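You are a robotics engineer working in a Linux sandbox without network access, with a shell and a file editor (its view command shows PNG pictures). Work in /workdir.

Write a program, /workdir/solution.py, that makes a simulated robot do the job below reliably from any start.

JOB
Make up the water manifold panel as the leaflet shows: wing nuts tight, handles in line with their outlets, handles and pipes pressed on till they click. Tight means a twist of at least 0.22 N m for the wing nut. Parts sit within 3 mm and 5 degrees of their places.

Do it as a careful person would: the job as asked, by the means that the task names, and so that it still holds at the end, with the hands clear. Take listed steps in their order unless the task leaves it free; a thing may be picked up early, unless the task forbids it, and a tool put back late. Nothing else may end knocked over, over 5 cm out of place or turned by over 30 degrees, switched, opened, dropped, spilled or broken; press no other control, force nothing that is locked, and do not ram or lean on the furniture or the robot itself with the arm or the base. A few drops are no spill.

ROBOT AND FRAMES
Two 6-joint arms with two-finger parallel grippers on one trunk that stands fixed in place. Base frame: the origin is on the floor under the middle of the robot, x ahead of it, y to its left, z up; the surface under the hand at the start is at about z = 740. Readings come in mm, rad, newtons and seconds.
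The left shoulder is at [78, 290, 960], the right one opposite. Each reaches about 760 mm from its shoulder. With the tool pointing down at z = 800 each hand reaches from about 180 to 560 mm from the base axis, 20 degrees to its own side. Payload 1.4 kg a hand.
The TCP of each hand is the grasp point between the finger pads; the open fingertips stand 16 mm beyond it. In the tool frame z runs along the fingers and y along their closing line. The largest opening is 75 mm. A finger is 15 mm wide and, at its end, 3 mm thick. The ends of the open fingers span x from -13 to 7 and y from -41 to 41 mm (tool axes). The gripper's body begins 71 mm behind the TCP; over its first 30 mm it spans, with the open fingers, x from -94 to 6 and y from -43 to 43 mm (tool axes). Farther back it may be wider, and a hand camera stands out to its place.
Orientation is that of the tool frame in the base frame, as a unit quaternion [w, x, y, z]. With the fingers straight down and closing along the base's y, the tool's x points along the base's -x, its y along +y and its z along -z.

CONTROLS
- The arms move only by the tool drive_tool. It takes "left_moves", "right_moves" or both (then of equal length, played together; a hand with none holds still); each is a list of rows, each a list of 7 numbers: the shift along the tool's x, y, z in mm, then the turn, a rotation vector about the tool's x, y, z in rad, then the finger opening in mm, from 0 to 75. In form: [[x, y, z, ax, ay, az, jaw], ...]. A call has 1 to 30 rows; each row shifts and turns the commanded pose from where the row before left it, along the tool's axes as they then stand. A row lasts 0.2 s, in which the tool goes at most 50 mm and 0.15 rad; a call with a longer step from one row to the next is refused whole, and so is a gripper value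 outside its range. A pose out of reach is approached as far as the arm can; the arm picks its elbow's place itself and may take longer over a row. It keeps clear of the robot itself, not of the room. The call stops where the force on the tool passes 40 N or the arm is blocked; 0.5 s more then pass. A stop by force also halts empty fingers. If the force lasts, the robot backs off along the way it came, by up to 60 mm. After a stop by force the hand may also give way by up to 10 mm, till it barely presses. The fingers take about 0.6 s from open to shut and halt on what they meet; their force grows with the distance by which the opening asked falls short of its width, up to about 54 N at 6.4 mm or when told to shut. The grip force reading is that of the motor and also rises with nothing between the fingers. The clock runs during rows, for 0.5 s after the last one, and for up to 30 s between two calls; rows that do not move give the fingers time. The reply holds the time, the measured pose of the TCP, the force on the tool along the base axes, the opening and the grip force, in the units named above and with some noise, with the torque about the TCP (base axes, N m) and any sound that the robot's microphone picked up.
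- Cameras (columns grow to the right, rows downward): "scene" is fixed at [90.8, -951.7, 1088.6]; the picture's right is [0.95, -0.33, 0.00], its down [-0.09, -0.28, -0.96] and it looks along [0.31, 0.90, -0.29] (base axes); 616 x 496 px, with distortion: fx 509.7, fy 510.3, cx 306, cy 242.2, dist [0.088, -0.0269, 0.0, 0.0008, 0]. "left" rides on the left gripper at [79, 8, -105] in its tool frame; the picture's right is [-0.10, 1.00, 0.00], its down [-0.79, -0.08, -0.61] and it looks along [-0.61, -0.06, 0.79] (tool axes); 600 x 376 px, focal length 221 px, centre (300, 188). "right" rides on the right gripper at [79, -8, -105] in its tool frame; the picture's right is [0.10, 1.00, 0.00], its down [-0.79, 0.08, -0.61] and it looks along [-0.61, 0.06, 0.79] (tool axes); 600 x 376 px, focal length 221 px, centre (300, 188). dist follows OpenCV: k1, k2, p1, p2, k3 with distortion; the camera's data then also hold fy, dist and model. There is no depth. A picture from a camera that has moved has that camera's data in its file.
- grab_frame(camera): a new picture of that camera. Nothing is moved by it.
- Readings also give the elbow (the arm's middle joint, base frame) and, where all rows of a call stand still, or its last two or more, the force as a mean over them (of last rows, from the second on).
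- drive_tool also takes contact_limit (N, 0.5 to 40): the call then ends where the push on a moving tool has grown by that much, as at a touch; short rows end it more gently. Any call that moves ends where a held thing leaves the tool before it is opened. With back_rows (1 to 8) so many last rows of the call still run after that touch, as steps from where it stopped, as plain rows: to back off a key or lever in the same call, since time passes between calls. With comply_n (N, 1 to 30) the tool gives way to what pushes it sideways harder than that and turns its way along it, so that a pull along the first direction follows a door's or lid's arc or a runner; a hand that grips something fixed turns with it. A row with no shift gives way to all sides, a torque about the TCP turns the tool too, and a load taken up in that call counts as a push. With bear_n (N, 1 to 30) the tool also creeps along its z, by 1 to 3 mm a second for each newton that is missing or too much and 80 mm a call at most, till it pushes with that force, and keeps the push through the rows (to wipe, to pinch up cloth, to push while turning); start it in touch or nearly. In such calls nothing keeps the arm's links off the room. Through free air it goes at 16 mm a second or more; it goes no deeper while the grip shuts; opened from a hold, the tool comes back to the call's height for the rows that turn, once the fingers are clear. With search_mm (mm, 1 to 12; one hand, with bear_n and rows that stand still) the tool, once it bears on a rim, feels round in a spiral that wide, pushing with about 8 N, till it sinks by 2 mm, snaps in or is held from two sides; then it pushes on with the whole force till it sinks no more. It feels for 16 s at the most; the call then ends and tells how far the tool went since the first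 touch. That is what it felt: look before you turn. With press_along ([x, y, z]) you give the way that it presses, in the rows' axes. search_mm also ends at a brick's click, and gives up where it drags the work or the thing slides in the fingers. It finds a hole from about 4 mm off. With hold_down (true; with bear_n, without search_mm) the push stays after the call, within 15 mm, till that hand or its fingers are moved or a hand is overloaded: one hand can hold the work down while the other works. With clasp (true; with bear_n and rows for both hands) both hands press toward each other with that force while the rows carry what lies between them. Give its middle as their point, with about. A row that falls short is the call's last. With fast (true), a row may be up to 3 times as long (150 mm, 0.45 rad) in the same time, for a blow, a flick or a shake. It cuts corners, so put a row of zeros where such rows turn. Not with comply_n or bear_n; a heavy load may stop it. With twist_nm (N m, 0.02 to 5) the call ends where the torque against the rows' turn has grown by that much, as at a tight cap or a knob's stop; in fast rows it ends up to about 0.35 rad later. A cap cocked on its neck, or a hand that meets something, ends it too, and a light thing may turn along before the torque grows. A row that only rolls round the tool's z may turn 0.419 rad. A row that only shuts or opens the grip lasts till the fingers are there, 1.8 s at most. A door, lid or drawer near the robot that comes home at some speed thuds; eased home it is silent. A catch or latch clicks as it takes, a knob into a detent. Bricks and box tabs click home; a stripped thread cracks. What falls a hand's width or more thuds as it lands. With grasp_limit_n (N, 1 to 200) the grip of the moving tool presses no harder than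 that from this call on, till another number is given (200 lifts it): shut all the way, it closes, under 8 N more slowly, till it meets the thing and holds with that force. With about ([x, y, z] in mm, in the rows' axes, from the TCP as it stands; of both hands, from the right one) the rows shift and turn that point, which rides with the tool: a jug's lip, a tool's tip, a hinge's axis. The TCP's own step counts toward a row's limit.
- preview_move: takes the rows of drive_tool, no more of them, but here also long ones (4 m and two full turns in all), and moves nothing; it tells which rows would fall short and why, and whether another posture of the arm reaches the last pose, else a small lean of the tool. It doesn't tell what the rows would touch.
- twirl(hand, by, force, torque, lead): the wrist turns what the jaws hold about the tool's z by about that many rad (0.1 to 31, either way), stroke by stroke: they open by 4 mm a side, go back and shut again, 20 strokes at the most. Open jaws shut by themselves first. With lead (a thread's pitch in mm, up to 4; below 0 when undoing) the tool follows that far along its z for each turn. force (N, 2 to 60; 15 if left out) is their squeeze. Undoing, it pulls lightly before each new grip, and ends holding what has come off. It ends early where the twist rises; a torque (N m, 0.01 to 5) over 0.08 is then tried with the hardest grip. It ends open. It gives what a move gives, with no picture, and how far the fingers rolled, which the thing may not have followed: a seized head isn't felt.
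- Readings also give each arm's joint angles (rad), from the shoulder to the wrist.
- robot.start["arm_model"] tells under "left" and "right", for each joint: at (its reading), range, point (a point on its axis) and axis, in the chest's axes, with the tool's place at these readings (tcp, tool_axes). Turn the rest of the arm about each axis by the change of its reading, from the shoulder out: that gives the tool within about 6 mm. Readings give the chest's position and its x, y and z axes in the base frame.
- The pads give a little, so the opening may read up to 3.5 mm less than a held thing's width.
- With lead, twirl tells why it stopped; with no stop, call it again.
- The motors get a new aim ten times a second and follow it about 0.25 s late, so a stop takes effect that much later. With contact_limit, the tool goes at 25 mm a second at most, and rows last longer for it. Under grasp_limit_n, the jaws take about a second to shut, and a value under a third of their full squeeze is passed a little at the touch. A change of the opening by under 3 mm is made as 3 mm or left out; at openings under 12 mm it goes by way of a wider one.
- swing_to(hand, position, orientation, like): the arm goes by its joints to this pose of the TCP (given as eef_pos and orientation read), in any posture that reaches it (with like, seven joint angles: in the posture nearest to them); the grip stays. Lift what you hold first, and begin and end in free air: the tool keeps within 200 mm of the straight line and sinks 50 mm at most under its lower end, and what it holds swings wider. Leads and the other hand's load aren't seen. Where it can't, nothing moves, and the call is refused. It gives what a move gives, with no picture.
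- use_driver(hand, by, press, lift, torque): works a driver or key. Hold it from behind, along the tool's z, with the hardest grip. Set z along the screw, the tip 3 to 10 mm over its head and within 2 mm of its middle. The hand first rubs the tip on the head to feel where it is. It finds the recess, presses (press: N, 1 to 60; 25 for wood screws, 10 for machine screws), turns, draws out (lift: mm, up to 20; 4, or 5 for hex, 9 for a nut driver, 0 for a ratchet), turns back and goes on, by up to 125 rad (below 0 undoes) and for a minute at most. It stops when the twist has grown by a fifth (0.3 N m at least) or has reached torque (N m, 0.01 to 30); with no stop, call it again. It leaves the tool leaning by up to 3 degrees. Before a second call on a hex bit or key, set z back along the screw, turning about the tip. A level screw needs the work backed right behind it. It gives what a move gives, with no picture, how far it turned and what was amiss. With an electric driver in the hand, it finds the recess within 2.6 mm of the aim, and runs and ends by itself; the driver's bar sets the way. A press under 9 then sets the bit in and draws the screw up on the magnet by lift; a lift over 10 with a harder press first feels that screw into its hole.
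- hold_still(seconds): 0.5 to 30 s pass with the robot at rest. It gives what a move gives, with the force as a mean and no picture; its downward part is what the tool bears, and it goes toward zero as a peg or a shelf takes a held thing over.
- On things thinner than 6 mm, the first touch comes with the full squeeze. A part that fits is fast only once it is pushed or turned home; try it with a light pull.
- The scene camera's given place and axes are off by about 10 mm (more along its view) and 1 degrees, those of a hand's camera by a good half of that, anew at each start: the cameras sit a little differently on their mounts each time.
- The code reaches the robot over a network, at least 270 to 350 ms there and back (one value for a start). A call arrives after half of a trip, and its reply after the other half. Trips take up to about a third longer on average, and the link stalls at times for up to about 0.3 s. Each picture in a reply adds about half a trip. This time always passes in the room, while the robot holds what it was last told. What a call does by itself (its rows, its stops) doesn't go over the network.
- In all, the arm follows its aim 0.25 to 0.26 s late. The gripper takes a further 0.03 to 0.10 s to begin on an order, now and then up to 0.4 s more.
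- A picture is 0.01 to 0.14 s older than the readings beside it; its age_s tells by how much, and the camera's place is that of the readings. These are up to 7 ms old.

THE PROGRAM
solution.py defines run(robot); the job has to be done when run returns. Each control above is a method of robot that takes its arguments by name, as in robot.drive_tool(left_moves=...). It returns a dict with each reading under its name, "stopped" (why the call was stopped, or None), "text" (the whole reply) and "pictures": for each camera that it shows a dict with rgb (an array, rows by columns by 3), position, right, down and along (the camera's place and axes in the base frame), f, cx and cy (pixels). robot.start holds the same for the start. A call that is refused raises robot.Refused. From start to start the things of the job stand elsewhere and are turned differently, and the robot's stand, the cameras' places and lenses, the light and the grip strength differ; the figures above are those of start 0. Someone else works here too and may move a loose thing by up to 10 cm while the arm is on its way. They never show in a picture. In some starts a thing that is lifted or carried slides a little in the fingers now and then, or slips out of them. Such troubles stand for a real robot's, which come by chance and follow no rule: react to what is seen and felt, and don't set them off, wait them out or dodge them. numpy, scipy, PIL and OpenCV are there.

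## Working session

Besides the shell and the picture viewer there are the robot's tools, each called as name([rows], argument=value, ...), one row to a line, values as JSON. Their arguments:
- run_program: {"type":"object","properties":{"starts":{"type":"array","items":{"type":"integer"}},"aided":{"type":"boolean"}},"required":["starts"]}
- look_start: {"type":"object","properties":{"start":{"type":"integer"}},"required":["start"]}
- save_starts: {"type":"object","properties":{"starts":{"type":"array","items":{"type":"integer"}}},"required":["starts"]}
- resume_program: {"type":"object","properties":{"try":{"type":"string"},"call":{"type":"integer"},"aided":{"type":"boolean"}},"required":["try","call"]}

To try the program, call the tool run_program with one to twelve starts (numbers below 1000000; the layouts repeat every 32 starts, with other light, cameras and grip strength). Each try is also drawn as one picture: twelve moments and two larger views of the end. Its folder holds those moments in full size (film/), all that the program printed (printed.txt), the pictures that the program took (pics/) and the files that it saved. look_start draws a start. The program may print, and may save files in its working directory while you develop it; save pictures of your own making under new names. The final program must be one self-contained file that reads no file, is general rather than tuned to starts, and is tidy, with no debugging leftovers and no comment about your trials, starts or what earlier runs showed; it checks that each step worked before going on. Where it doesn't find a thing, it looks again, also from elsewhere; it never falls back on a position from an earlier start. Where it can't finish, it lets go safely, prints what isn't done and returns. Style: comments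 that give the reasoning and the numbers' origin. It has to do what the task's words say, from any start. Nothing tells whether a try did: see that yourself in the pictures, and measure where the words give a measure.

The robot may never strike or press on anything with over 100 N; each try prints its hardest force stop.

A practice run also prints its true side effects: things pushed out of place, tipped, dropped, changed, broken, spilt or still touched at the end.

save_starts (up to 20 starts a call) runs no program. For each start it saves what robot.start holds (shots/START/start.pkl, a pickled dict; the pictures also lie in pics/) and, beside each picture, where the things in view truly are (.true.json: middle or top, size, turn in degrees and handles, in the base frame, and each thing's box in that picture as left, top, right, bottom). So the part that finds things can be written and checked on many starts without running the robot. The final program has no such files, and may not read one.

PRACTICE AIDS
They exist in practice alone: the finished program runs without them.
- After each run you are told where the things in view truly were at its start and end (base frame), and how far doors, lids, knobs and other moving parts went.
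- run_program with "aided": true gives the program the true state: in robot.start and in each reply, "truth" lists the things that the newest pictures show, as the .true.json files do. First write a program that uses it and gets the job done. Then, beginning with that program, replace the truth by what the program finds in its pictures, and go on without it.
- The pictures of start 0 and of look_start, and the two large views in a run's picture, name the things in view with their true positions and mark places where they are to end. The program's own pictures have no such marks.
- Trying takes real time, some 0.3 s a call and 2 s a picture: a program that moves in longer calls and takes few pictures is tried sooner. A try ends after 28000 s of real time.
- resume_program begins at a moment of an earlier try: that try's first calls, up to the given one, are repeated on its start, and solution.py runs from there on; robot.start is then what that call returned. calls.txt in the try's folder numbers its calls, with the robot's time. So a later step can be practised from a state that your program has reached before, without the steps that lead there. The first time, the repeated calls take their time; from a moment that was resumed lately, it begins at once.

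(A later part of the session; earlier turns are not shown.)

```bash
cd /workdir && cat src/arm.py src/plan.py
```

```text
# ---------------------------------------------------------------- moving

class Trouble(Exception):
    """A step did not work; the message says how."""


class Slipped(Trouble):
    """What the hand held is gone."""


def tool(azimuth, lean, roll=0):
    """The fingers lean from straight down toward the azimuth, and the hand is rolled about them."""
    return spin(UP, azimuth) @ spin([0, -1, 0], lean) @ spin(UP, roll) @ DOWN


def poses(R, p):
    T = np.zeros(np.broadcast_shapes(R.shape[:-2], np.shape(p)[:-1]) + (4, 4))
    T[..., :3, :3], T[..., :3, 3], T[..., 3, 3] = R, p, 1
    return T


def moved(T, shift):
    return poses(T[..., :3, :3], T[..., :3, 3] + shift)


def backed(T, way):
    return moved(T, -way * T[..., :3, 2])


def apart(A, B):
    """The distance and the angle between two poses."""
    return np.linalg.norm(A[:3, 3] - B[:3, 3]), np.linalg.norm(rotvec(A[:3, :3].T @ B[:3, :3]))


def between(A, B, step, turn):
    """Poses from A to B; the last steps shrink, since a joint that stops from speed overshoots by chance."""
    distance, angle = apart(A, B)
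    rows, steps = max(distance / step, angle / turn), [min(1.5 / step, 1)]
    while sum(steps) < rows:
        steps.append(min(steps[-1] * 1.7, 1))
    v = rotvec(A[:3, :3].T @ B[:3, :3])
    return [pose(A[:3, :3] @ rot(v * t), A[:3, 3] + (B[:3, 3] - A[:3, 3]) * t) for t in np.cumsum(steps[::-1]) / sum(steps)]


class Arm(Limb):
    """Poses given to it are true ones; its aim is the pose last commanded, in the readings' terms."""
    # By how much the aim may lead each joint before it turns, in rad, by the readings. The elbow's
    # sign is opposite so that, in a tremor, it takes back most of what the shoulder moves the hand.
    FRICTION = np.array([3.5, 9, -10, 12, 12, 14]) / 1000
    TREMOR = np.array([3, -2.8, 2.5, -2.1, 1.7, -1.4, 1.1, -0.9, 0])
    STIFF = 1.4   # N for each mm that the aim lies beyond a touch, by the readings

    def __init__(self, world, robot, hand):
        super().__init__(world, robot.start, hand)
        self.robot, self.side = robot, 1 if hand == 'left' else -1
        self.aim, self.jaw = read_pose(robot.start, hand), 75.0
        self.other = self.held = self.reply = None
        self.sounds = ''
        self.rest = np.array([-1.05, -0.2, 1.9, 1.35, np.pi / 2, 0])   # hand down, out at its own side

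    @property
    def read(self):
        return self.chain.fk(self.q)

    @property
    def lead(self):
        return self.chain.ik(self.aim)[0] - self.q

    @property
    def column(self):
        return self.chain.point[0], self.T[:3, 3]

    @property
    def parked(self):
        return self.chain.point[0], self.chain.fk(self.rest)[:3, 3]

    @property
    def push(self):
        """The upward force on the tool, in N."""
        return self.reply.get(self.hand + '_mean force', self.reply[self.hand + '_force'])[2]

    def _call(self, rows, **how):
        reply = self.robot.drive_tool(**{self.hand + '_moves': [[*map(float, row), self.jaw] for row in rows]}, **how)
        self.sounds += str(reply.get('heard', ''))
        for arm in self, self.other:
            arm.reply = reply
            arm.set(arm.chain.ik(read_pose(reply, arm.hand))[0], reply[arm.hand + '_opening'])
        return reply['stopped']

    def drive(self, aims, rest=0, **how):
        """Runs through these aims and rests; returns why it was stopped, if it was."""
        steps = [inv(a) @ b for a, b in zip([self.aim, *aims], aims)]
        rows = [np.r_[step[:3, 3], rotvec(step[:3, :3])] for step in steps] + [np.zeros(6)] * rest
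        for first in range(0, len(rows), 30):
            stopped = self._call(rows[first:first + 30], **how)
            if stopped:   # the arm falls back to where it was stopped, and that is its new aim
                self._call(np.zeros((2, 6)))
                self.aim = self.read
            elif steps:
                self.aim = aims[min(first + 30, len(aims)) - 1]
            if self.held is not None and self.jaw == 0 and self.opening < 0.6 * self.held.width - 2:
                raise Slipped('the %s slipped out of the fingers' % self.held.name)
            if stopped:
                return stopped

    def grip(self, opening):
        self.jaw = float(np.clip(opening, 0, 75))
        self.drive([], 2)

    def line(self, T, step=10, rest=1, **how):
        """Goes straight to a pose, keeping the lead that the aim has over the soft joints."""
        return self.drive(between(self.aim, self.chain.fk(self.reading(T) + self.lead), step, 0.1), rest, **how)

    def settle(self, T, shake=3, free=True):
        """Goes to a pose exactly: a dying tremor of the aim leaves each joint in the middle of its friction."""
        goal = self.chain.fk(self.reading(T))
        way = between(self.aim, goal, 6, 0.09) + [goal] * 4
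        tremor = np.r_[np.zeros(max(len(way) - len(self.TREMOR), 0)), self.TREMOR.clip(-shake, shake)]
        q = self.chain.ik(np.array(way + [goal] * (len(tremor) - len(way))))[0]
        stopped = self.drive(self.chain.fk(q + np.outer(tremor, self.FRICTION)))
        if stopped:
            raise Trouble('the %s arm was %s' % (self.hand, stopped))
        if free:   # what lead is left comes from the load or from my reckoning of the aim
            self.aim = self.chain.fk(self.q + 0.45 * self.lead)

    def reaches(self, T, relief):
        """The room to the joints' limits at these poses; below 0 also where the forearm comes too low,
        or where the fingers' roots, which the robot reckons as wide open, come near its stand."""
        room = self.room(T)
        roots = carry(inv(self._base()) @ T, np.array([(x, y, -62) for x in (-92, 6) for y in (-68, 68)]))
        room[(roots[..., ::2] < np.add(relief.STAND, 5)).all(2).any(1)] = -1
        near = np.nonzero(room > 0)[0]
        if len(near):
            F = self.chain.frames(self.chain.ik(inv(self._base()) @ T[near])[0])[2]
            elbow, joint = self.chain.point[2:4]
            forearm = carry(self._base() @ F, joint + np.outer([-0.1, 0, 0.1, 0.2, 0.35], elbow - joint))
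            room[near[(forearm[..., 2] - relief.top(forearm, -1)).min(1) < 50]] = -1
        return room

    def held_points(self):
        return None if self.held is None else carry(self.held.local, self.held.shape.points).astype('f4')

    def way_to(self, q, relief):
        """Joint angles along a free way to q: the straight one, raised at the shoulder as far as needed."""
        t = np.linspace(0, 1, 121)[:, None]
        best, best_slack = None, -np.inf
        for lift, early in [(0, 0)] + [(lift, early) for lift in (0.08, 0.18, 0.3, 0.5) for early in (0, 0.15)]:
            along = np.clip((t - early) / (1 - 2 * early), 0, 1)
            way = self.q + (q - self.q) * along
            way[:, 1] -= lift * np.sin(np.pi * np.minimum(np.minimum(t, 1 - t) * 2, 0.5))[:, 0]
            T = self._base() @ self.chain.fk(way + self._bend(self.q) * (1 - along) + self._bend(q) * along)
            slack = relief.slack(T, max(self.opening, self.jaw), self.held_points())
            # The moving tool trails and cuts corners, so the margin grows away from both ends.
            from_end = np.minimum(*(np.linalg.norm(T[:, :3, 3] - end[:3, 3], axis=1) for end in (T[0], T[-1])))
            wanted = np.minimum(min(slack[0], slack[-1], 1) - 0.2 + from_end / 25, 1.9)
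            if (slack - wanted).min() > best_slack:
                best, best_slack = way, (slack - wanted).min()
            if best_slack >= 0:
                break
        return best if best_slack > -0.8 else None

    def go(self, T, relief, rest=3):
        """Takes the hand through free air to a pose."""
        way = self.way_to(self.reading(T), relief)
        if way is None:
            raise Trouble('no free way for the %s arm' % self.hand)
        way += np.linspace(1, 0, len(way))[:, None] * self.lead
        A = self.chain.fk(way)
        turns = np.arccos(np.clip((np.einsum('nij,nij->n', A[1:, :3, :3], A[:-1, :3, :3]) - 1) / 2, -1, 1))
        rows = np.r_[0, np.cumsum(np.maximum(np.linalg.norm(np.diff(A[:, :3, 3], axis=0), axis=1) / 36, turns / 0.13))]
        # The speed rises over the first three rows and falls over the last three.
        count = int(rows[-1]) + 5
        speed = np.minimum(np.minimum(np.arange(count), np.arange(count)[::-1]) + 1, 4)
        at = np.cumsum(speed) / speed.sum() * rows[-1]
        stopped = self.drive(self.chain.fk(np.array([np.interp(at, rows, joint) for joint in way.T]).T), rest)
        self.aim = self.chain.fk(self.q + self.lead.clip(-abs(self.FRICTION), abs(self.FRICTION)))
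        if stopped or apart(self.T, T)[0] > 25:
            raise Trouble('the %s arm fell short: %s' % (self.hand, stopped))

    def picture(self):
        view = View(self, self.robot.grab_frame(camera=self.hand)['pictures'][self.hand])
        self.set(view.q)
        self.age()
        return view


# ---------------------------------------------------------------- grips and routes

X, Y, Z = np.eye(3)
NEVER = 1e3   # the cost of what cannot be done


def round_about(axis, first, angles):
    return [spin(axis, a) @ first for a in np.radians(angles)]


class Kind:
    """A sort of part: its shape, how it can lie, what turns leave it the same, and how it can be held.

    A pinch is a point of the part, the closing lines through it, its width there, how far
    beyond the TCP that point may lie, and a cost that grows as the hold gets less sure.
    grips[i, k] is the tool's pose in the part's axes: the i-th way to hold it, in its k-th like copy."""
    CLEAR = 5   # mm between each open finger and the part

    def __init__(self, name, shape, rests, same, pinches, mass=0.0):
        self.name, self.shape, self.mass = name, shape, mass
        self.rests = [self.resting(spin(X, np.radians(a))) for a in rests]
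        self.same = np.array([pose(R, shape.middle * Z - R @ (shape.middle * Z)) for R in same])
        self.flip = pose(spin(X, np.pi), shape.middle - spin(X, np.pi) @ shape.middle)
        self.pattern, self.least = Pattern(shape), 0.4
        grips = []
        for point, lines, width, depths, cost in pinches:
            for y in lines:
                for z in round_about(y, unit(np.cross(y, np.cross(y, Z)) if abs(y[2]) < 0.9 else X), range(0, 360, 10)):
                    R = np.array([np.cross(y, z), y, z]).T
                    # The pad's middle lies 2 mm to the fingers' wide side; near their tips it holds less well.
                    grips += [(pose(R, point - R @ [-2 + max(d - 10, 0) / 2, 0, d]), width, d, cost + max(d - 6, 0) ** 2 / 40) for d in depths]
        T, width, depth, cost = map(np.array, zip(*grips))
        fits = shape.depth(carry(T, skin(width)), 1).max(1) < 0.8
        for way in (0, 8, 16, 28):
            fits[fits] = shape.depth(carry(backed(T[fits], way), skin(width[fits] + 2 * self.CLEAR)), 3).max(1) < -2
        self.grips, self.width, self.depth, self.cost = self.same @ T[fits, None], width[fits], depth[fits], cost[fits]
        self.opening = self.width + 2 * self.CLEAR

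    def resting(self, R):
        """The pose in which the part, turned so, touches a plane with its middle over the origin."""
        return pose(R, np.r_[-(R @ self.shape.middle)[:2], -(self.shape.corners @ R[2]).min()])


def manifold_kind(colour):
    side = 1 if colour == RED else -1
    # The middle branch lies under the centre of mass; the body offers room between the branches.
    pinches = [(np.array([side * x, 0, 0]), round_about(X, k * Y, range(-30, 31, 10)), 20.3, (8,), 0) for x in (33, 41) for k in (1, -1)]
    pinches += [(np.array([0, y, 0]), round_about(Y, k * X, range(-30, 31, 10)), 30.4, (8,), 0.6) for y in (25, -25) for k in (1, -1)]
    return Kind('hot manifold' if colour == RED else 'cold manifold', manifold_shape(colour), (0,), [np.eye(3)], pinches, 0.3)


def bar_kind():
    pinches = [(np.array([x, 0, z]), [Y], 16, (8, 11, 12.5), abs(x) / 60) for x in (-45, -36, -26, 0, 26, 36, 45) for z in (3.5, 8.5)]
    pinches += [(np.array([0, 0, 6]), [Z], 12, (8, 11), 0)]
    return Kind('clamp bar', bar_shape(), (0, 90), [spin(Z, a) @ spin(X, b) for a in (0, np.pi) for b in (0, np.pi)], pinches)


def nut_kind():
    pinches = [(np.array([0, 0, 6.5]), [Y], 14.8, (8, 11), 0), (np.array([0, 0, 14.5]), [X], 37.6, (8, 10.5, 12.5), 0.3)]
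    return Kind('wing nut', nut_shape(), (0, 90), [np.eye(3), spin(Z, np.pi)], pinches)


def handle_kind(colour):
    pinches = [(np.array([0, 0, 10]), [Y], 16, (7, 10, 12), 0), (np.array([0, 0, 10]), [X], 39.6, (7, 10, 12), 0.1),
               (np.array([0, 0, 8.5]), [Z, -Z], 17, (10,), 0.1)]
    return Kind('red handle' if colour == RED else 'blue handle', handle_shape(colour), (0, 87, 180),
                [np.eye(3), spin(Z, np.pi)], pinches)


def pipe_kind(colour):
    pinches = [(np.array([0, 0, 72]), [X], 16, (0, 9), 0)]
    same = [spin(Z, a) @ spin(X, b) for a in np.radians(range(0, 360, 15)) for b in (0, np.pi)]
    return Kind('red pipe' if colour == RED else 'blue pipe', pipe_shape(colour), (0, 90), same, pinches)


def lean_of(T):
    return np.arccos(np.clip(-T[..., 2, 2], -1, 1))


def pose_costs(arm, relief, T, opening, rise):
    """What it costs to have the open hand at each of these poses, and to get to and from them."""
    shape, opening, T = T.shape[:-2], np.broadcast_to(opening, T.shape[:-2]).ravel(), T.reshape(-1, 4, 4)
    lean, cost = lean_of(T), np.full(len(T), 2 * NEVER)
    # The gripper's body meets the bench at a lean of about 55 degrees; only higher up can it lean more.
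    ok = np.nonzero(lean < np.minimum(0.95 + (T[:, 2, 3] - BOARD_Z).clip(0) / 150, 1.5))[0]
    room, slack = np.full((2, len(T)), 9.)
    for way in (lambda T: T, lambda T: backed(T, 35), lambda T: moved(T, rise * UP)):
        room[ok] = np.minimum(room[ok], arm.reaches(way(T[ok]), relief))
        ok = ok[room[ok] > 0.04]
    for way in (0, 14, 35):
        slack[ok] = np.minimum(slack[ok], relief.slack(backed(T[ok], way), opening[ok]))
        cost[ok] = NEVER + 0.55 - slack[ok]   # tells a search how near it has come
        ok = ok[slack[ok] > 0.55]
    # A closing line that slopes shoves the part with its lower finger.
    cost[ok] = (lean[ok] / 0.6) ** 2 + 1.2 / slack[ok] ** 2 + 0.08 / room[ok] + 3 * T[ok, 2, 1] ** 2
    return cost.reshape(shape)


def picks(arm, relief, part):
    """For each way to hold the part: the cost, the pose and the opening of the best pick where it lies.

    In a tight place the hand may stand somewhat askew or aside, as the shutting jaws square the part."""
    kind = part.kind
    way, copy = np.nonzero(arm.room(part.T @ kind.grips) > -0.3)
    way, copy = (index[lean_of(part.T @ kind.grips[way, copy]) < 1.6] for index in (way, copy))
    small = min(25 / kind.shape.radius, 1)
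    usual = np.array([0.22, 0.07, 0.3 * small, 4, 3, 3, 4])   # turns, shifts and the gap beside each finger
    off, tried = np.zeros((len(way), 7)), []
    for turn in range(4):
        pinch = pose(None, [-2, 0, 10])
        T = part.T @ kind.grips[way, copy] @ pinch @ poses(rot(off[:, :3]), off[:, 3:6]) @ inv(pinch)
        opening = np.minimum(kind.width[way] + 2 * (kind.CLEAR + off[:, 6]), 75)
        cost = pose_costs(arm, relief, T, opening, 30) + ((off / usual) ** 2).sum(1)
        tried.append((way, cost, T, opening))
        if not len(way) or cost.min() < 2 and not turn:
            break
        parents = np.repeat(np.argsort(cost)[:250], 14)
        way, copy = way[parents], copy[parents]
        off = (off[parents] + DICE.normal(size=(len(way), 7)) * usual * 0.7 ** (turn + 1)).clip(-1.8 * usual, 1.8 * usual)
        off[:, 5] = np.maximum(off[:, 5], np.minimum(kind.depth[way] - 13, 0))   # the pads must still cover it
    way, cost, T, opening = map(np.concatenate, zip(*tried))
    best = [(2 * NEVER, None, None)] * len(kind.grips)
    for i in np.argsort(-cost):
        best[way[i]] = cost[i], T[i], opening[i]
    return best


def eased(places, grips, kind):
    """The poses in which to let a part go so that it settles at these places.

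    A small part rights itself from about 40 degrees, so up to 18 of a strong lean are saved."""
    T = places @ grips
    tilt = (lean_of(T) - 0.45).clip(0, 0.31) * (kind.shape.radius < 30)
    R = rot(unit(np.cross(UP, T[..., :3, 2]) + 1e-9).reshape(-1, 3) * tilt.reshape(-1, 1)).reshape(T.shape[:-2] + (3, 3))
    middle = carry(places, kind.shape.middle[None])[..., 0, :]
    return poses(R, middle - np.einsum('...ij,...j->...i', R, middle) + (0.5 + 9 * tilt[..., None]) * UP) @ places


class Route:
    """The cheapest way of a part to one of its goals, set down and gripped anew as often as needed."""
    REGRIP = 4   # what one more stop on the way costs

    def __init__(self, part, picks, reliefs, goals, goal_costs, spots):
        kind, self.part, self.reliefs = part.kind, part, reliefs
        self.picks = picks
        self.places = {arm: np.broadcast_to(goals[:, None, None], (len(goals),) + kind.grips.shape) for arm in reliefs}
        self.then = {arm: goal_costs(arm, reliefs[arm], goals[:, None, None] @ kind.grips, kind.opening[:, None]) for arm in reliefs}
        self.goals = len(goals)
        self._choose()
        if self.cost > 2 * self.REGRIP and len(spots):
            self._add_stops(np.array([pose(spin(UP, a), spot) @ rest for spot in spots for rest in kind.rests
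                                      for a in np.radians(range(0, 360, 30))])[:, None, None])
            self._choose()

    def _costs(self, arm, T):
        return pose_costs(arm, self.reliefs[arm], T, self.part.kind.opening[:, None], 30)

    def _add_stops(self, stops):
        kind, arms = self.part.kind, list(self.reliefs)
        drops = eased(stops, kind.grips, kind)
        up = np.array([self._costs(arm, stops @ kind.grips).min(2) + kind.cost for arm in arms])
        down = np.array([self._costs(arm, drops @ kind.grips) + self.REGRIP for arm in arms])
        onward = np.array([self.then[arm].min((0, 2)) for arm in arms])
        for _ in range(4):
            value = (up + onward[:, None]).min((0, 2))
            onward = np.minimum(onward, (down.min(3) + value[:, None]).min(1))
        self.stops = stops[:, 0, 0]
        for arm, costs in zip(arms, down):
            self.places[arm] = np.concatenate([self.places[arm], drops])
            self.then[arm] = np.concatenate([self.then[arm], costs + value[:, None, None]])

    def _choose(self):
        kind = self.part.kind
        totals = {arm: [pick[0] for pick in self.picks[arm]] + kind.cost + self.then[arm].min((0, 2)) for arm in self.reliefs}
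        self.arm = arm = min(totals, key=lambda arm: totals[arm].min())
        self.way, self.cost = totals[arm].argmin(), totals[arm].min()
        then = self.then[arm][:, self.way]
        place, copy = np.unravel_index(then.argmin(), then.shape)
        if self.cost >= NEVER:
            return
        _, T, self.opening = self.picks[arm][self.way]
        self.pick = inv(self.part.T) @ T
        self.grip = min(kind.grips[self.way], key=lambda G: np.dot(apart(G, self.pick), (1, 100)))
        relabel = kind.grips[self.way, copy] @ inv(self.grip)   # one of the turns that leave the part the same
        self.goal = place if place < self.goals else None
        self.target = self.places[arm][place, self.way, copy] @ relabel
        self.settled = self.target if place < self.goals else self.stops[place - self.goals] @ relabel
```

```bash
cd /workdir && cat src/work.py exp/debug.py exp/s1.py tools/mk.sh
```

```text
# ---------------------------------------------------------------- looking

class Part(Thing):
    def __init__(self, world, kind):
        super().__init__(world, kind.name, kind.shape)
        self.kind, self.seat = kind, None   # the seat is set once it is fitted
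        self.width = self.home = None       # as it was last gripped, and where

    @property
    def middle(self):
        return carry(self.T, self.shape.middle[None])[0]

    def doubt(self, yaw, tilt, level, height):
        """The covariance of its pose when it may have turned about its middle and shifted."""
        A = adjoint(pose(None, self.shape.middle))
        return A @ spread(self.T[2, :3], yaw, tilt, level, height) @ A.T


class Lookout:
    """The robot with all that it knows about the work, and how it comes to know it."""
    SURE, LOST = 0.55, 0.36   # a thing's share of matched edges: it is surely there; it is not
    HIGH = MAT_Z + 125        # the fingers keep above this till all tall things are found

    def __init__(self, robot):
        self.robot, self.world, self.views = robot, World(), []
        self.arms = left, right = [Arm(self.world, robot, hand) for hand in ('left', 'right')]
        left.other, right.other = right, left
        self.panel, self.tray = Thing(self.world, 'panel', panel_shape()), Thing(self.world, 'tray', tray_shape())

        def several(kind, count):
            return [Part(self.world, kind) for _ in range(count)]

        self.manifolds = {colour: several(manifold_kind(colour), 1) for colour in (RED, BLUE)}
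        self.pipes = {colour: several(pipe_kind(colour), 3) for colour in (RED, BLUE)}
        self.handles = {colour: several(handle_kind(colour), 3) for colour in (RED, BLUE)}
        self.bars, self.nuts = several(bar_kind(), 2), several(nut_kind(), 2)
        self.parts = [m for m in self.world.members if isinstance(m, Part)]

    def standing(self, but=()):
        """All that has been found and is not in a hand."""
        return [t for t in self.world.things() if not isinstance(t.carrier, Arm) and t not in but]

    def relief(self, posts=(), but=()):
        return Relief(self.standing(but), None if self.tray.local is None else self.tray.T, posts)

    def nearest(self, point):
        return min(self.arms, key=lambda arm: np.linalg.norm(point - arm.chain.point[0]))

    def look(self, arm, watch=None, doubt=(0.08, 0.05, 2.5, 1)):
        """Takes a picture and fits all that is known to it; the watched part is allowed to have moved."""
        world, view = self.world, arm.picture()
        things = self.standing() + [arm.fingers] + [arm.held] * (arm.held is not None)
        ground = [self.panel, self.tray] + [part for part in self.parts if part.seat is not None]
        before, fits = world.save(), []
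        # Where the picture and the model disagree, the arm's play has flipped or the panel was shoved.
        for play, shove in ((0, 0), (4, 0), (1, 5)):
            world.restore(before)
            arm.loosen(play)
            self.panel.loosen(spread(Z, shove / 200, 0, shove, 0))
            view.report = world.fit(view, things)
            share = view.share(*ground)
            fits.append((self.SURE if share is None else share - 0.05 * len(fits), view.report, world.save()))
            if fits[-1][0] >= self.SURE:
                break
        share, view.report, after = max(fits, key=lambda fit: fit[0])
        world.restore(after if share > self.LOST else before)
        if arm.held is not None:   # it may have slid along the pads or turned between them
            A = adjoint(inv(arm.held.local) @ pose(None, [0, 0, 8]))
            self._refit(view, arm.held, A @ np.diag(np.array([0.04, 0.2, 0.06, 3.5, 0.4, 3.5]) ** 2) @ A.T)
        if watch is not None:
            self._refit(view, watch, watch.doubt(*doubt))
        world.even_out(view)
        view.anchor(self.panel if self.tray.local is None else self.tray)
        self.views = self.views[-11:] + [view]
        return view

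    def _refit(self, view, part, cov):
        """Fits a part again with more freedom, and keeps that if it is clearly better."""
        first, saved = view.share(part), self.world.save()
        if first is not None and first < 0.88:
            part.loosen(cov)
            report = self.world.fit(view, [part], 3)
            if part in report and report[part][0] > first + 0.06 and report[part][1] > 0.7 * view.report[part][1]:
                view.report.update(report)
            else:
                self.world.restore(saved)

    def viewpoint(self, arm, target, relief, distance, low, unlike=()):
        """A near pose from which the hand's camera sees the point freely and from a new side."""
        count = 3000
        azimuth, lean, roll, u, v, far = DICE.uniform([-np.pi, 0, -np.pi, -0.3, -0.5, distance[0]],
                                                      [np.pi, 0.75, np.pi, 0.3, -0.25, distance[1]], (count, 6)).T
        R = tool(azimuth, lean, roll)
        seen = carry(arm.lens, unit(np.c_[u, v, np.ones(count)]) * far[:, None])
        T = poses(R, target - np.einsum('nij,nj->ni', R, seen))
        T = T[T[:, 2, 3] > low + 16]
        T = T[arm.reaches(T, relief) > 0.1]
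        eyes = (T @ arm.lens)[:, :3, 3]
        sights = unit(eyes - target)
        cost = np.linalg.norm((arm.chain.ik(T)[0] - arm.q) * [1, 1, 1, 0.5, 0.5, 0.3], axis=1) + 6 * (0.75 - sights[:, 2]).clip(0)
        for sight in unlike:
            cost += 6 * (0.65 - np.linalg.norm(sights - sight, axis=1)).clip(0)
        best = np.argsort(cost)[:300]
        opening, held = max(arm.opening, arm.jaw), arm.held_points()
        best = best[(relief.slack(moved(T[best], -10 * UP), opening, held) > 1.9) & ~relief.hides(eyes[best], target)]
        return T[best[0]] if len(best) else None

    def park(self, arm):
        if abs(arm.q - arm.rest).max() > 0.2:
            arm.go(arm.true(arm.rest), self.relief(), 0)

    def visit(self, arm, target, distance, low, unlike=()):
        """Takes the camera to where it sees the point, from farther off if need be; tells whether it could."""
        self.park(arm.other)
        relief = self.relief(arm.other.column)
        for more in (0, 70, 160):
            T = self.viewpoint(arm, target, relief, np.add(distance, more), low, [unit(v.camera[:3, 3] - target) for v in unlike])
            if T is not None and arm.way_to(arm.reading(T), relief) is not None:
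                arm.go(T, relief)
                return True
        return False

    def inspect(self, target, count=2, arm=None, **how):
        """Looks closely at a point from so many sides."""
        arm, views = arm or self.nearest(target), []
        for _ in range(count):
            if self.visit(arm, target, (165, 200), target[2] + 30, views):
                views.append(self.look(arm, **how))
        return views

    def find_panel(self, arm, fresh):
        """Finds the panel by its two strips and looks at it till the arm's errors are known."""
        self.park(arm.other)
        good = []
        for turn in range(12):
            if self.panel.local is None or fresh or turn > 5 and not good:
                # From 330 mm out the camera sees the bench up to the leaflet; the arm pans till the strips show.
                azimuth = -arm.side * (0.65, 1.0, 0.3, 1.3, 0)[turn % 5]
                p = arm.chain.point[0] + spin(UP, azimuth) @ [330, 0, 0]
                arm.go(pose(tool(azimuth, 0.05), [p[0], p[1], MAT_Z + 240]), self.relief(arm.other.column))
            elif not self.visit(arm, self.panel.T[:3, 3], (260, 330), self.HIGH, good[-3:]):
                continue
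            view, saved = arm.picture(), self.world.save()
            strips = find_strips(view)
            if strips and fresh:
                hot, cold = strips
                self.panel.put(pose(spin(UP, np.arctan2(*(hot - cold)[1::-1])), (hot + cold) / 2 - 4 * UP), spread(Z, 0.2, 0.001, 40, 0.1))
            if strips and len(good) < 2:
                pin(self.world, view, self.panel, [[108.2, 0, 4], [-108.2, 0, 4]], strips, 4)
            if strips or good:
                view.report = self.world.fit(view, [self.panel, arm.fingers], 3)
            if (view.share(self.panel) or 0) > 0.5:
                fresh = False
                view.anchor(self.panel)
                self.world.even_out(view)
                good.append(view)
                if len(good) == 4:
                    return
            else:
                self.world.restore(saved)
        raise Trouble('the %s camera does not find the panel' % arm.hand)

    def find_tray(self, arm):
        """The panel lies about in the tray's middle; the mat's rim tells where exactly."""
        T = moved(self.panel.T, (MAT_Z - BOARD_Z) * UP)
        for turn in range(6):
            guess = pose(self.panel.T[:3, :3] @ spin(Z, np.pi * (self.panel.T[0, 0] < 0)), T[:3, 3])
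            if self.visit(arm, carry(guess, np.array([[-40 + 15 * turn, arm.side * 230, 0]]))[0], (290, 350), self.HIGH):
                view, saved = arm.picture(), self.world.save()
                self.world.fit(view, [self.panel, arm.fingers])
                self.tray.put(guess, spread(Z, 0.06, 0.001, 15 + 10 * turn, 0.3))
                view.report = self.world.fit(view, [self.tray, self.panel], 4, 50)
                if (view.share(self.tray) or 0) > 0.55:
                    return
                self.world.restore(saved)
        raise Trouble('I do not find the tray')

    def recognise(self, part, views, point, reach, least):
        """Sets the part where the pictures show one of its kind near the point, if they do."""
        search = Search(views, part.kind, point, reach, self.standing([part]))
        if not search.patches:
            return False
        T, free = search.lying(self.relief(but=[part]))
        if search.share(T) < least:
            return False
        part.put(T, np.eye(6), self.tray)
        part.put(T, part.doubt(0.05, 0.1 if free else 0.015, 1.5, 1.5 if free else 0.4), self.tray)
        return True

    def hunches(self, kind, views, count):
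        """The places that most likely hold an unknown part of this kind."""
        grid = carry(self.tray.T, np.mgrid[-260:213:4, -520:521:4, 0:1][..., 0].transpose(1, 2, 0))
        grid[..., 2] = self.relief().top(grid) + min(kind.shape.radius / 3, 20)
        density = cv2.GaussianBlur(clues(views, self.standing(), kind.pattern.own, grid), (0, 0), kind.shape.radius / 11)
        peaks = (density == cv2.dilate(density, np.ones((int(kind.shape.radius / 4) * 2 + 1,) * 2))) & (density > 0.03)
        return grid[peaks][np.argsort(-density[peaks])[:count]]

    def pick_out(self, parts, views):
        """Finds in these pictures those of the parts that are still missing."""
        for kind in dict.fromkeys(part.kind for part in parts):
            missing = [part for part in parts if part.kind is kind and part.local is None]
            for point in self.hunches(kind, views, 3 * len(missing) + 2) if missing else ():
                if missing and self.recognise(missing[0], views, point, 8 + kind.shape.radius / 3, kind.least):
                    missing.pop(0)

    def find_pipes(self, views):
        """Which colour of pipe stands in each of the tray's blocks, if any."""
        for x, y in [(x, side * y) for x, y in RACK for side in (1, -1)]:
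            T = self.tray.T @ pose(None, [x, y, 0])
            if all(np.linalg.norm(t.T[:3, 3] - T[:3, 3]) > 20 for t in self.standing()):
                for pipe in [next((p for p in pipes if p.local is None), None) for pipes in self.pipes.values()]:
                    search = pipe and Search(views, pipe.kind, T[:3, 3] + 55 * UP, 15, self.standing())
                    if search and search.patches and search.share(search.refine(T[None], np.zeros(1, bool), 3)[0]) > pipe.kind.least:
                        pipe.put(T, spread(Z, 0.01, 0.01, 1, 0.3), self.tray)
                        break

    def survey(self):
        """Calibrates each arm on the panel and looks over its half of the tray."""
        views = []
        for arm in self.arms:
            view = View(arm, self.robot.start['pictures'][arm.hand])
            arm.set(view.q)
            self.world.fit(view, [arm.fingers], 3, 32)
            arm.jaw = 0.0   # shut fingers hide least
        for arm in self.arms:
            self.find_panel(arm, self.panel.local is None)
            if self.tray.local is None:
                self.find_tray(arm)
            own = []
            for x, y in ((150, 60), (60, 290), (-110, 350), (-130, 220), (-150, 70)):
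                if self.visit(arm, carry(self.tray.T, np.array([[x, arm.side * y, 0]]))[0], (235, 280), self.HIGH, own[-1:]):
                    own.append(self.look(arm))
            views += own
        self.pick_out(self.manifolds[RED] + self.manifolds[BLUE], views)
        self.find_pipes(views)
        self.pick_out(self.parts, views)

# ---- development only
import pickle, time, os, sys, traceback, copy
np.set_printoptions(suppress=True, linewidth=200, precision=2)
LOG = dict(views=[], calls=[]); T0 = time.time(); NCALL = [0]; VERBOSE = [0]; START = [None]; BENCH = [None]
def say(*a):
    s = '[%d %.0fs] ' % (NCALL[0], time.time() - T0) + ' '.join(str(x) for x in a)
    open('trace.txt', 'a').write(s + '\n')
def err(A, B):
    return np.r_[A[:3, 3] - B[:3, 3], np.degrees(rotvec(A[:3, :3] @ B[:3, :3].T))].round(1)
class Spy:
    def __init__(s, r): s.r = r; s.start = r.start; s.Refused = r.Refused; s.truth = r.start.get('truth')
    def __getattr__(s, n):
        f = getattr(s.r, n)
        def g(**k):
            NCALL[0] += 1; out = f(**k)
            if out.get('truth'): s.truth = out['truth']
            LOG['calls'].append((NCALL[0], n, k, {a: b for a, b in out.items() if a not in ('pictures', 'text')}))
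            if n != 'grab_frame':
                h = k.get('hand') or ('left' if 'left_moves' in k else 'right')
                extra = [l for l in out['text'].split('\n') if not l.startswith(('time', 'left', 'right', 'chest', 'stopped'))]
                if VERBOSE[0] or out['stopped'] or extra:
                    say('   ', len(k.get(h + '_moves', [])), {a: b for a, b in k.items() if 'moves' not in a}, out.get(h + '_eef_pos'), 'F', out.get(h + '_mean force', out.get(h + '_force')), 'M', out.get(h + '_ft_torque'), 'o', out.get(h + '_opening'), (out['stopped'] or '')[:80], extra or '')
            return out
        return g
def state(b):
    m = b.world.members
    return dict(P=b.world.P.copy(), m=[{k: (('ref', m.index(v)) if any(v is x for x in m) else v) for k, v in t.__dict__.items()
        if k in ('local', 'carrier', 'error', 'q', 'q_seen', 'load', 'balance', 'aim', 'jaw', 'held', 'mount', 'seat', 'opening', 'width', 'home')} for t in m])
def restore(b, s):
    m = b.world.members; b.world.P = s['P'].copy() if 'P' in s else b.world.P
    for t, d in zip(m, s['m']):
        for k, v in d.items():
            if k != 'opening': setattr(t, k, m[v[1]] if isinstance(v, tuple) and len(v) and isinstance(v[0], str) and v[0] == 'ref' else v)
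        if 'opening' in d: t.set(t.q, d['opening'])
def mark(b, name):
    say('MARK', name); pickle.dump(dict(state(b), call=NCALL[0], start=START[0]), open('mark_%s.pkl' % name, 'wb'))
def short(t): return ''.join(w[:3] for w in t.name.split()[:2])
def hook(cls, name):
    def deco(g):
        f = getattr(cls, name); setattr(cls, name, lambda s, *a, **k: g(f, s, *a, **k))
    return deco
def log_view(b, v):
    st = state(b); del st['P']; LOG['views'].append(dict(copy.deepcopy(st), call=NCALL[0], hand=v.limb.hand, report={b.world.members.index(t): r for t, r in v.report.items()})); v.index = len(LOG['views']) - 1
def hooks():
    @hook(Lookout, '__init__')
    def _(f, b, robot): f(b, robot); BENCH[0] = b
    @hook(View, 'anchor')
    def _(f, v, thing):
        f(v, thing); b = BENCH[0]; log_view(b, v); arm = v.limb
        say('look', v.index, arm.hand[0], ' '.join('%s %.2f' % (short(t), q) for t, (q, n) in v.report.items() if n > 25 and (q < .45 or t is arm.held or t is b.panel or t is b.tray or t is WATCH[0])))
    @hook(Lookout, 'look')
    def _(f, b, arm, watch=None, *a, **k): WATCH[0] = watch; return f(b, arm, watch, *a, **k)
    @hook(Search, 'share')
    def _(f, s, T):
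        q = f(s, T); say('search', s.kind.name, s.point.round(), '->', carry(T, s.kind.shape.middle[None])[0].round(), 'tilt %.0f' % np.degrees(np.arccos(T[2, 2].clip(-1, 1))), '%.2f' % q); return q
    for name in MORE: name()
WATCH = [None]; MORE = []
def dump(): LOG['start'] = START[0]; pickle.dump(LOG, open('log.pkl', 'wb'))
def run(robot):
    r = Spy(robot); START[0] = robot.start; hooks()
    try: experiment(r)
    except Exception: print(traceback.format_exc()[-300:]); say(traceback.format_exc())
    dump(); print('calls', NCALL[0], 'secs', round(time.time() - T0), 'cpu', round(time.process_time()))
def resumed(robot, path, cls):
    s = pickle.load(open(path, 'rb')); now = robot.start; robot.start = START[0] = s['start']; b = cls(robot); restore(b, s); NCALL[0] = s['call']
    return b
def truth(b, word, near):
    c = [t for t in b.robot.truth or [] if word in t['name']]
    if not c: return None
    t = min(c, key=lambda t: np.linalg.norm(np.array(t['centre']) - near)); return t['centre'], t['yaw'], t['tilt']
def experiment(robot):
    b = Lookout(robot); b.survey(); mark(b, 'survey')
    for p in b.handles[RED] + b.nuts[:1]:
        if p.local is not None:
            v = b.inspect(p.middle); b.recognise(p, v, p.middle, 10, .4)
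#!/bin/sh
# mk.sh [experiment]: builds solution.py (with the development hooks if an experiment is named)
cd /workdir
F=""; for f in head kin solid shapes world find space arm plan work job; do [ -f src/$f.py ] && F="$F src/$f.py"; done
if [ -n "$1" ]; then cat $F exp/debug.py $(for e in "$@"; do echo exp/$e.py; done) > solution.py; else cat $F > solution.py; fi
python3 -m py_compile solution.py
```

run_program(starts=[0,5,15,13], aided=true)

```text
start 0: the program ran to its end; ended at 194 s after 72 calls; force stops 0; side effects: none; picture: runs/019_start0/film.png
truly, at the start (base frame, mm): manifold panel middle [440.0, -133.0, 796.0], turned -90.0 degrees; hot manifold middle [482.0, -356.0, 779.0], turned -180.0 degrees; clamp bar middle [379.0, -464.0, 760.0], turned 0.0 degrees; cold manifold middle [480.0, 89.0, 779.0], turned 0.0 degrees; clamp bar middle [377.0, 196.0, 760.0], turned 0.0 degrees; wing nut middle [326.0, -352.0, 761.0], turned 35.0 degrees; red valve handle middle [288.0, -493.0, 763.0], turned -154.0 degrees; red pipe stub middle [566.0, -478.0, 799.0], turned -90.0 degrees; red valve handle middle [236.0, -397.0, 749.0], turned 44.0 degrees; red pipe stub middle [506.0, -478.0, 799.0], turned -90.0 degrees; red valve handle middle [331.0, -436.0, 763.0], turned 102.0 degrees; red pipe stub middle [446.0, -478.0, 799.0], turned -90.0 degrees; wing nut middle [328.0, 210.0, 761.0], turned 30.0 degrees; blue valve handle middle [265.0, -8.0, 748.0], turned 0.0 degrees; blue pipe stub middle [564.0, 212.0, 799.0], turned -90.0 degrees; blue valve handle middle [264.0, 206.0, 748.0], turned 44.0 degrees
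truly, at the end (base frame, mm): manifold panel middle [440.0, -133.0, 796.0], turned -90.0 degrees; hot manifold middle [482.0, -356.0, 779.0], turned -180.0 degrees; clamp bar middle [379.0, -464.0, 760.0], turned 0.0 degrees; cold manifold middle [480.0, 89.0, 779.0], turned 0.0 degrees; clamp bar middle [377.0, 196.0, 760.0], turned 0.0 degrees; wing nut middle [326.0, -352.0, 761.0], turned 35.0 degrees; red valve handle middle [288.0, -493.0, 763.0], turned -154.0 degrees; red pipe stub middle [566.0, -478.0, 799.0], turned -90.0 degrees; red valve handle middle [236.0, -397.0, 749.0], turned 44.0 degrees; red pipe stub middle [506.0, -478.0, 799.0], turned -90.0 degrees; red valve handle middle [331.0, -436.0, 763.0], turned 102.0 degrees; red pipe stub middle [446.0, -478.0, 799.0], turned -90.0 degrees; wing nut middle [328.0, 210.0, 761.0], turned 30.0 degrees; blue valve handle middle [265.0, -8.0, 748.0], turned 0.0 degrees; blue pipe stub middle [564.0, 212.0, 799.0], turned -90.0 degrees; blue valve handle middle [264.0, 206.0, 748.0], turned 44.0 degrees
calls 72 secs 169 cpu 43

start 5: the program ran to its end; ended at 194 s after 65 calls; force stops 0; side effects: none; picture: runs/019_start5/film.png
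truly, at the start (base frame, mm): manifold panel middle [509.0, -185.0, 796.0], turned 96.0 degrees; hot manifold middle [534.0, -398.0, 779.0], turned -178.0 degrees; clamp bar middle [484.0, -560.0, 760.0], turned 92.0 degrees; cold manifold middle [522.0, 47.0, 779.0], turned 2.0 degrees; clamp bar middle [416.0, 151.0, 760.0], turned 2.0 degrees; wing nut middle [360.0, -510.0, 761.0], turned -45.0 degrees; red valve handle middle [364.0, -360.0, 763.0], turned -88.0 degrees; red pipe stub middle [622.0, -518.0, 799.0], turned -88.0 degrees; red valve handle middle [417.0, -504.0, 763.0], turned 106.0 degrees; red pipe stub middle [562.0, -520.0, 799.0], turned -88.0 degrees; red valve handle middle [304.0, -365.0, 748.0], turned 104.0 degrees; red pipe stub middle [502.0, -521.0, 799.0], turned -88.0 degrees; wing nut middle [352.0, 175.0, 764.0], turned -88.0 degrees; blue valve handle middle [379.0, 6.0, 763.0], turned 6.0 degrees; blue pipe stub middle [603.0, 172.0, 799.0], turned -88.0 degrees; blue valve handle middle [329.0, -212.0, 763.0], turned 23.0 degrees
truly, at the end (base frame, mm): manifold panel middle [509.0, -185.0, 796.0], turned 96.0 degrees; hot manifold middle [534.0, -398.0, 779.0], turned -178.0 degrees; clamp bar middle [484.0, -560.0, 760.0], turned 92.0 degrees; cold manifold middle [522.0, 47.0, 779.0], turned 2.0 degrees; clamp bar middle [416.0, 151.0, 760.0], turned 2.0 degrees; wing nut middle [360.0, -510.0, 761.0], turned -45.0 degrees; red valve handle middle [364.0, -360.0, 763.0], turned -88.0 degrees; red pipe stub middle [622.0, -518.0, 799.0], turned -88.0 degrees; red valve handle middle [417.0, -504.0, 763.0], turned 106.0 degrees; red pipe stub middle [562.0, -520.0, 799.0], turned -88.0 degrees; red valve handle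 middle [304.0, -365.0, 748.0], turned 104.0 degrees; red pipe stub middle [502.0, -521.0, 799.0], turned -88.0 degrees; wing nut middle [352.0, 175.0, 764.0], turned -88.0 degrees; blue valve handle middle [329.0, -212.0, 763.0], turned 23.0 degrees; blue pipe stub middle [543.0, 170.0, 799.0], turned -88.0 degrees; blue valve handle middle [351.0, 110.0, 763.0], turned -88.0 degrees
calls 65 secs 159 cpu 41

start 15: the program ran to its end; ended at 197 s after 74 calls; force stops 0; side effects: none; picture: runs/019_start15/film.png
truly, at the start (base frame, mm): manifold panel middle [543.0, -153.0, 796.0], turned -92.0 degrees; hot manifold middle [546.0, -370.0, 779.0], turned -178.0 degrees; clamp bar middle [446.0, -480.0, 760.0], turned 2.0 degrees; cold manifold middle [534.0, 76.0, 779.0], turned 2.0 degrees; clamp bar middle [428.0, 180.0, 760.0], turned 2.0 degrees; wing nut middle [373.0, -432.0, 761.0], turned 7.0 degrees; red valve handle middle [526.0, -455.0, 763.0], turned 80.0 degrees; red pipe stub middle [634.0, -490.0, 799.0], turned -88.0 degrees; red valve handle middle [371.0, -372.0, 763.0], turned 71.0 degrees; red pipe stub middle [574.0, -491.0, 799.0], turned -88.0 degrees; red valve handle middle [550.0, -515.0, 763.0], turned 92.0 degrees; red pipe stub middle [514.0, -493.0, 799.0], turned -88.0 degrees; wing nut middle [357.0, 183.0, 761.0], turned -57.0 degrees; blue valve handle middle [352.0, -122.0, 763.0], turned 130.0 degrees; blue pipe stub middle [615.0, 200.0, 799.0], turned -88.0 degrees; blue valve handle middle [387.0, 67.0, 763.0], turned 6.0 degrees
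truly, at the end (base frame, mm): manifold panel middle [543.0, -153.0, 796.0], turned -92.0 degrees; hot manifold middle [546.0, -370.0, 779.0], turned -178.0 degrees; clamp bar middle [446.0, -480.0, 760.0], turned 2.0 degrees; cold manifold middle [534.0, 76.0, 779.0], turned 2.0 degrees; clamp bar middle [428.0, 180.0, 760.0], turned 2.0 degrees; wing nut middle [373.0, -432.0, 761.0], turned 7.0 degrees; red valve handle middle [526.0, -455.0, 763.0], turned 80.0 degrees; red pipe stub middle [634.0, -490.0, 799.0], turned -88.0 degrees; red valve handle middle [371.0, -372.0, 763.0], turned 71.0 degrees; red pipe stub middle [574.0, -491.0, 799.0], turned -88.0 degrees; red valve handle middle [550.0, -515.0, 763.0], turned 92.0 degrees; red pipe stub middle [514.0, -493.0, 799.0], turned -88.0 degrees; wing nut middle [357.0, 183.0, 761.0], turned -57.0 degrees; blue valve handle middle [352.0, -122.0, 763.0], turned 130.0 degrees; blue valve handle middle [387.0, 67.0, 763.0], turned 6.0 degrees; blue valve handle middle [478.0, 161.0, 763.0], turned 81.0 degrees
calls 74 secs 166 cpu 39

start 13: the program ran to its end; ended at 202 s after 70 calls; force stops 0; side effects: none; picture: runs/019_start13/film.png
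truly, at the start (base frame, mm): manifold panel middle [538.0, -225.0, 796.0], turned -90.0 degrees; hot manifold middle [579.0, -448.0, 779.0], turned -180.0 degrees; clamp bar middle [477.0, -555.0, 760.0], turned 0.0 degrees; cold manifold middle [578.0, -2.0, 779.0], turned 0.0 degrees; clamp bar middle [475.0, 105.0, 760.0], turned 0.0 degrees; wing nut middle [516.0, -530.0, 761.0], turned 174.0 degrees; red valve handle middle [362.0, -320.0, 755.0], turned -120.0 degrees; red pipe stub middle [664.0, -570.0, 799.0], turned -90.0 degrees; red valve handle middle [418.0, -444.0, 763.0], turned 96.0 degrees; red pipe stub middle [604.0, -570.0, 799.0], turned -90.0 degrees; red valve handle middle [378.0, -481.0, 763.0], turned -76.0 degrees; red pipe stub middle [544.0, -570.0, 799.0], turned -90.0 degrees; wing nut middle [435.0, 129.0, 761.0], turned -160.0 degrees; blue valve handle middle [364.0, -247.0, 758.0], turned 82.0 degrees; blue pipe stub middle [662.0, 120.0, 799.0], turned -90.0 degrees; blue valve handle middle [376.0, -10.0, 763.0], turned -97.0 degrees
truly, at the end (base frame, mm): manifold panel middle [538.0, -225.0, 796.0], turned -90.0 degrees; hot manifold middle [579.0, -448.0, 779.0], turned -180.0 degrees; clamp bar middle [477.0, -555.0, 760.0], turned 0.0 degrees; cold manifold middle [578.0, -2.0, 779.0], turned 0.0 degrees; clamp bar middle [475.0, 105.0, 760.0], turned 0.0 degrees; wing nut middle [516.0, -530.0, 761.0], turned 174.0 degrees; red valve handle middle [362.0, -320.0, 755.0], turned -120.0 degrees; red pipe stub middle [664.0, -570.0, 799.0], turned -90.0 degrees; red valve handle middle [418.0, -444.0, 763.0], turned 96.0 degrees; red pipe stub middle [604.0, -570.0, 799.0], turned -90.0 degrees; red valve handle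 middle [378.0, -481.0, 763.0], turned -76.0 degrees; red pipe stub middle [544.0, -570.0, 799.0], turned -90.0 degrees; wing nut middle [435.0, 129.0, 761.0], turned -160.0 degrees; blue valve handle middle [364.0, -247.0, 758.0], turned 82.0 degrees; blue pipe stub middle [662.0, 120.0, 799.0], turned -90.0 degrees; blue valve handle middle [376.0, -10.0, 763.0], turned -97.0 degrees
calls 70 secs 169 cpu 42
```

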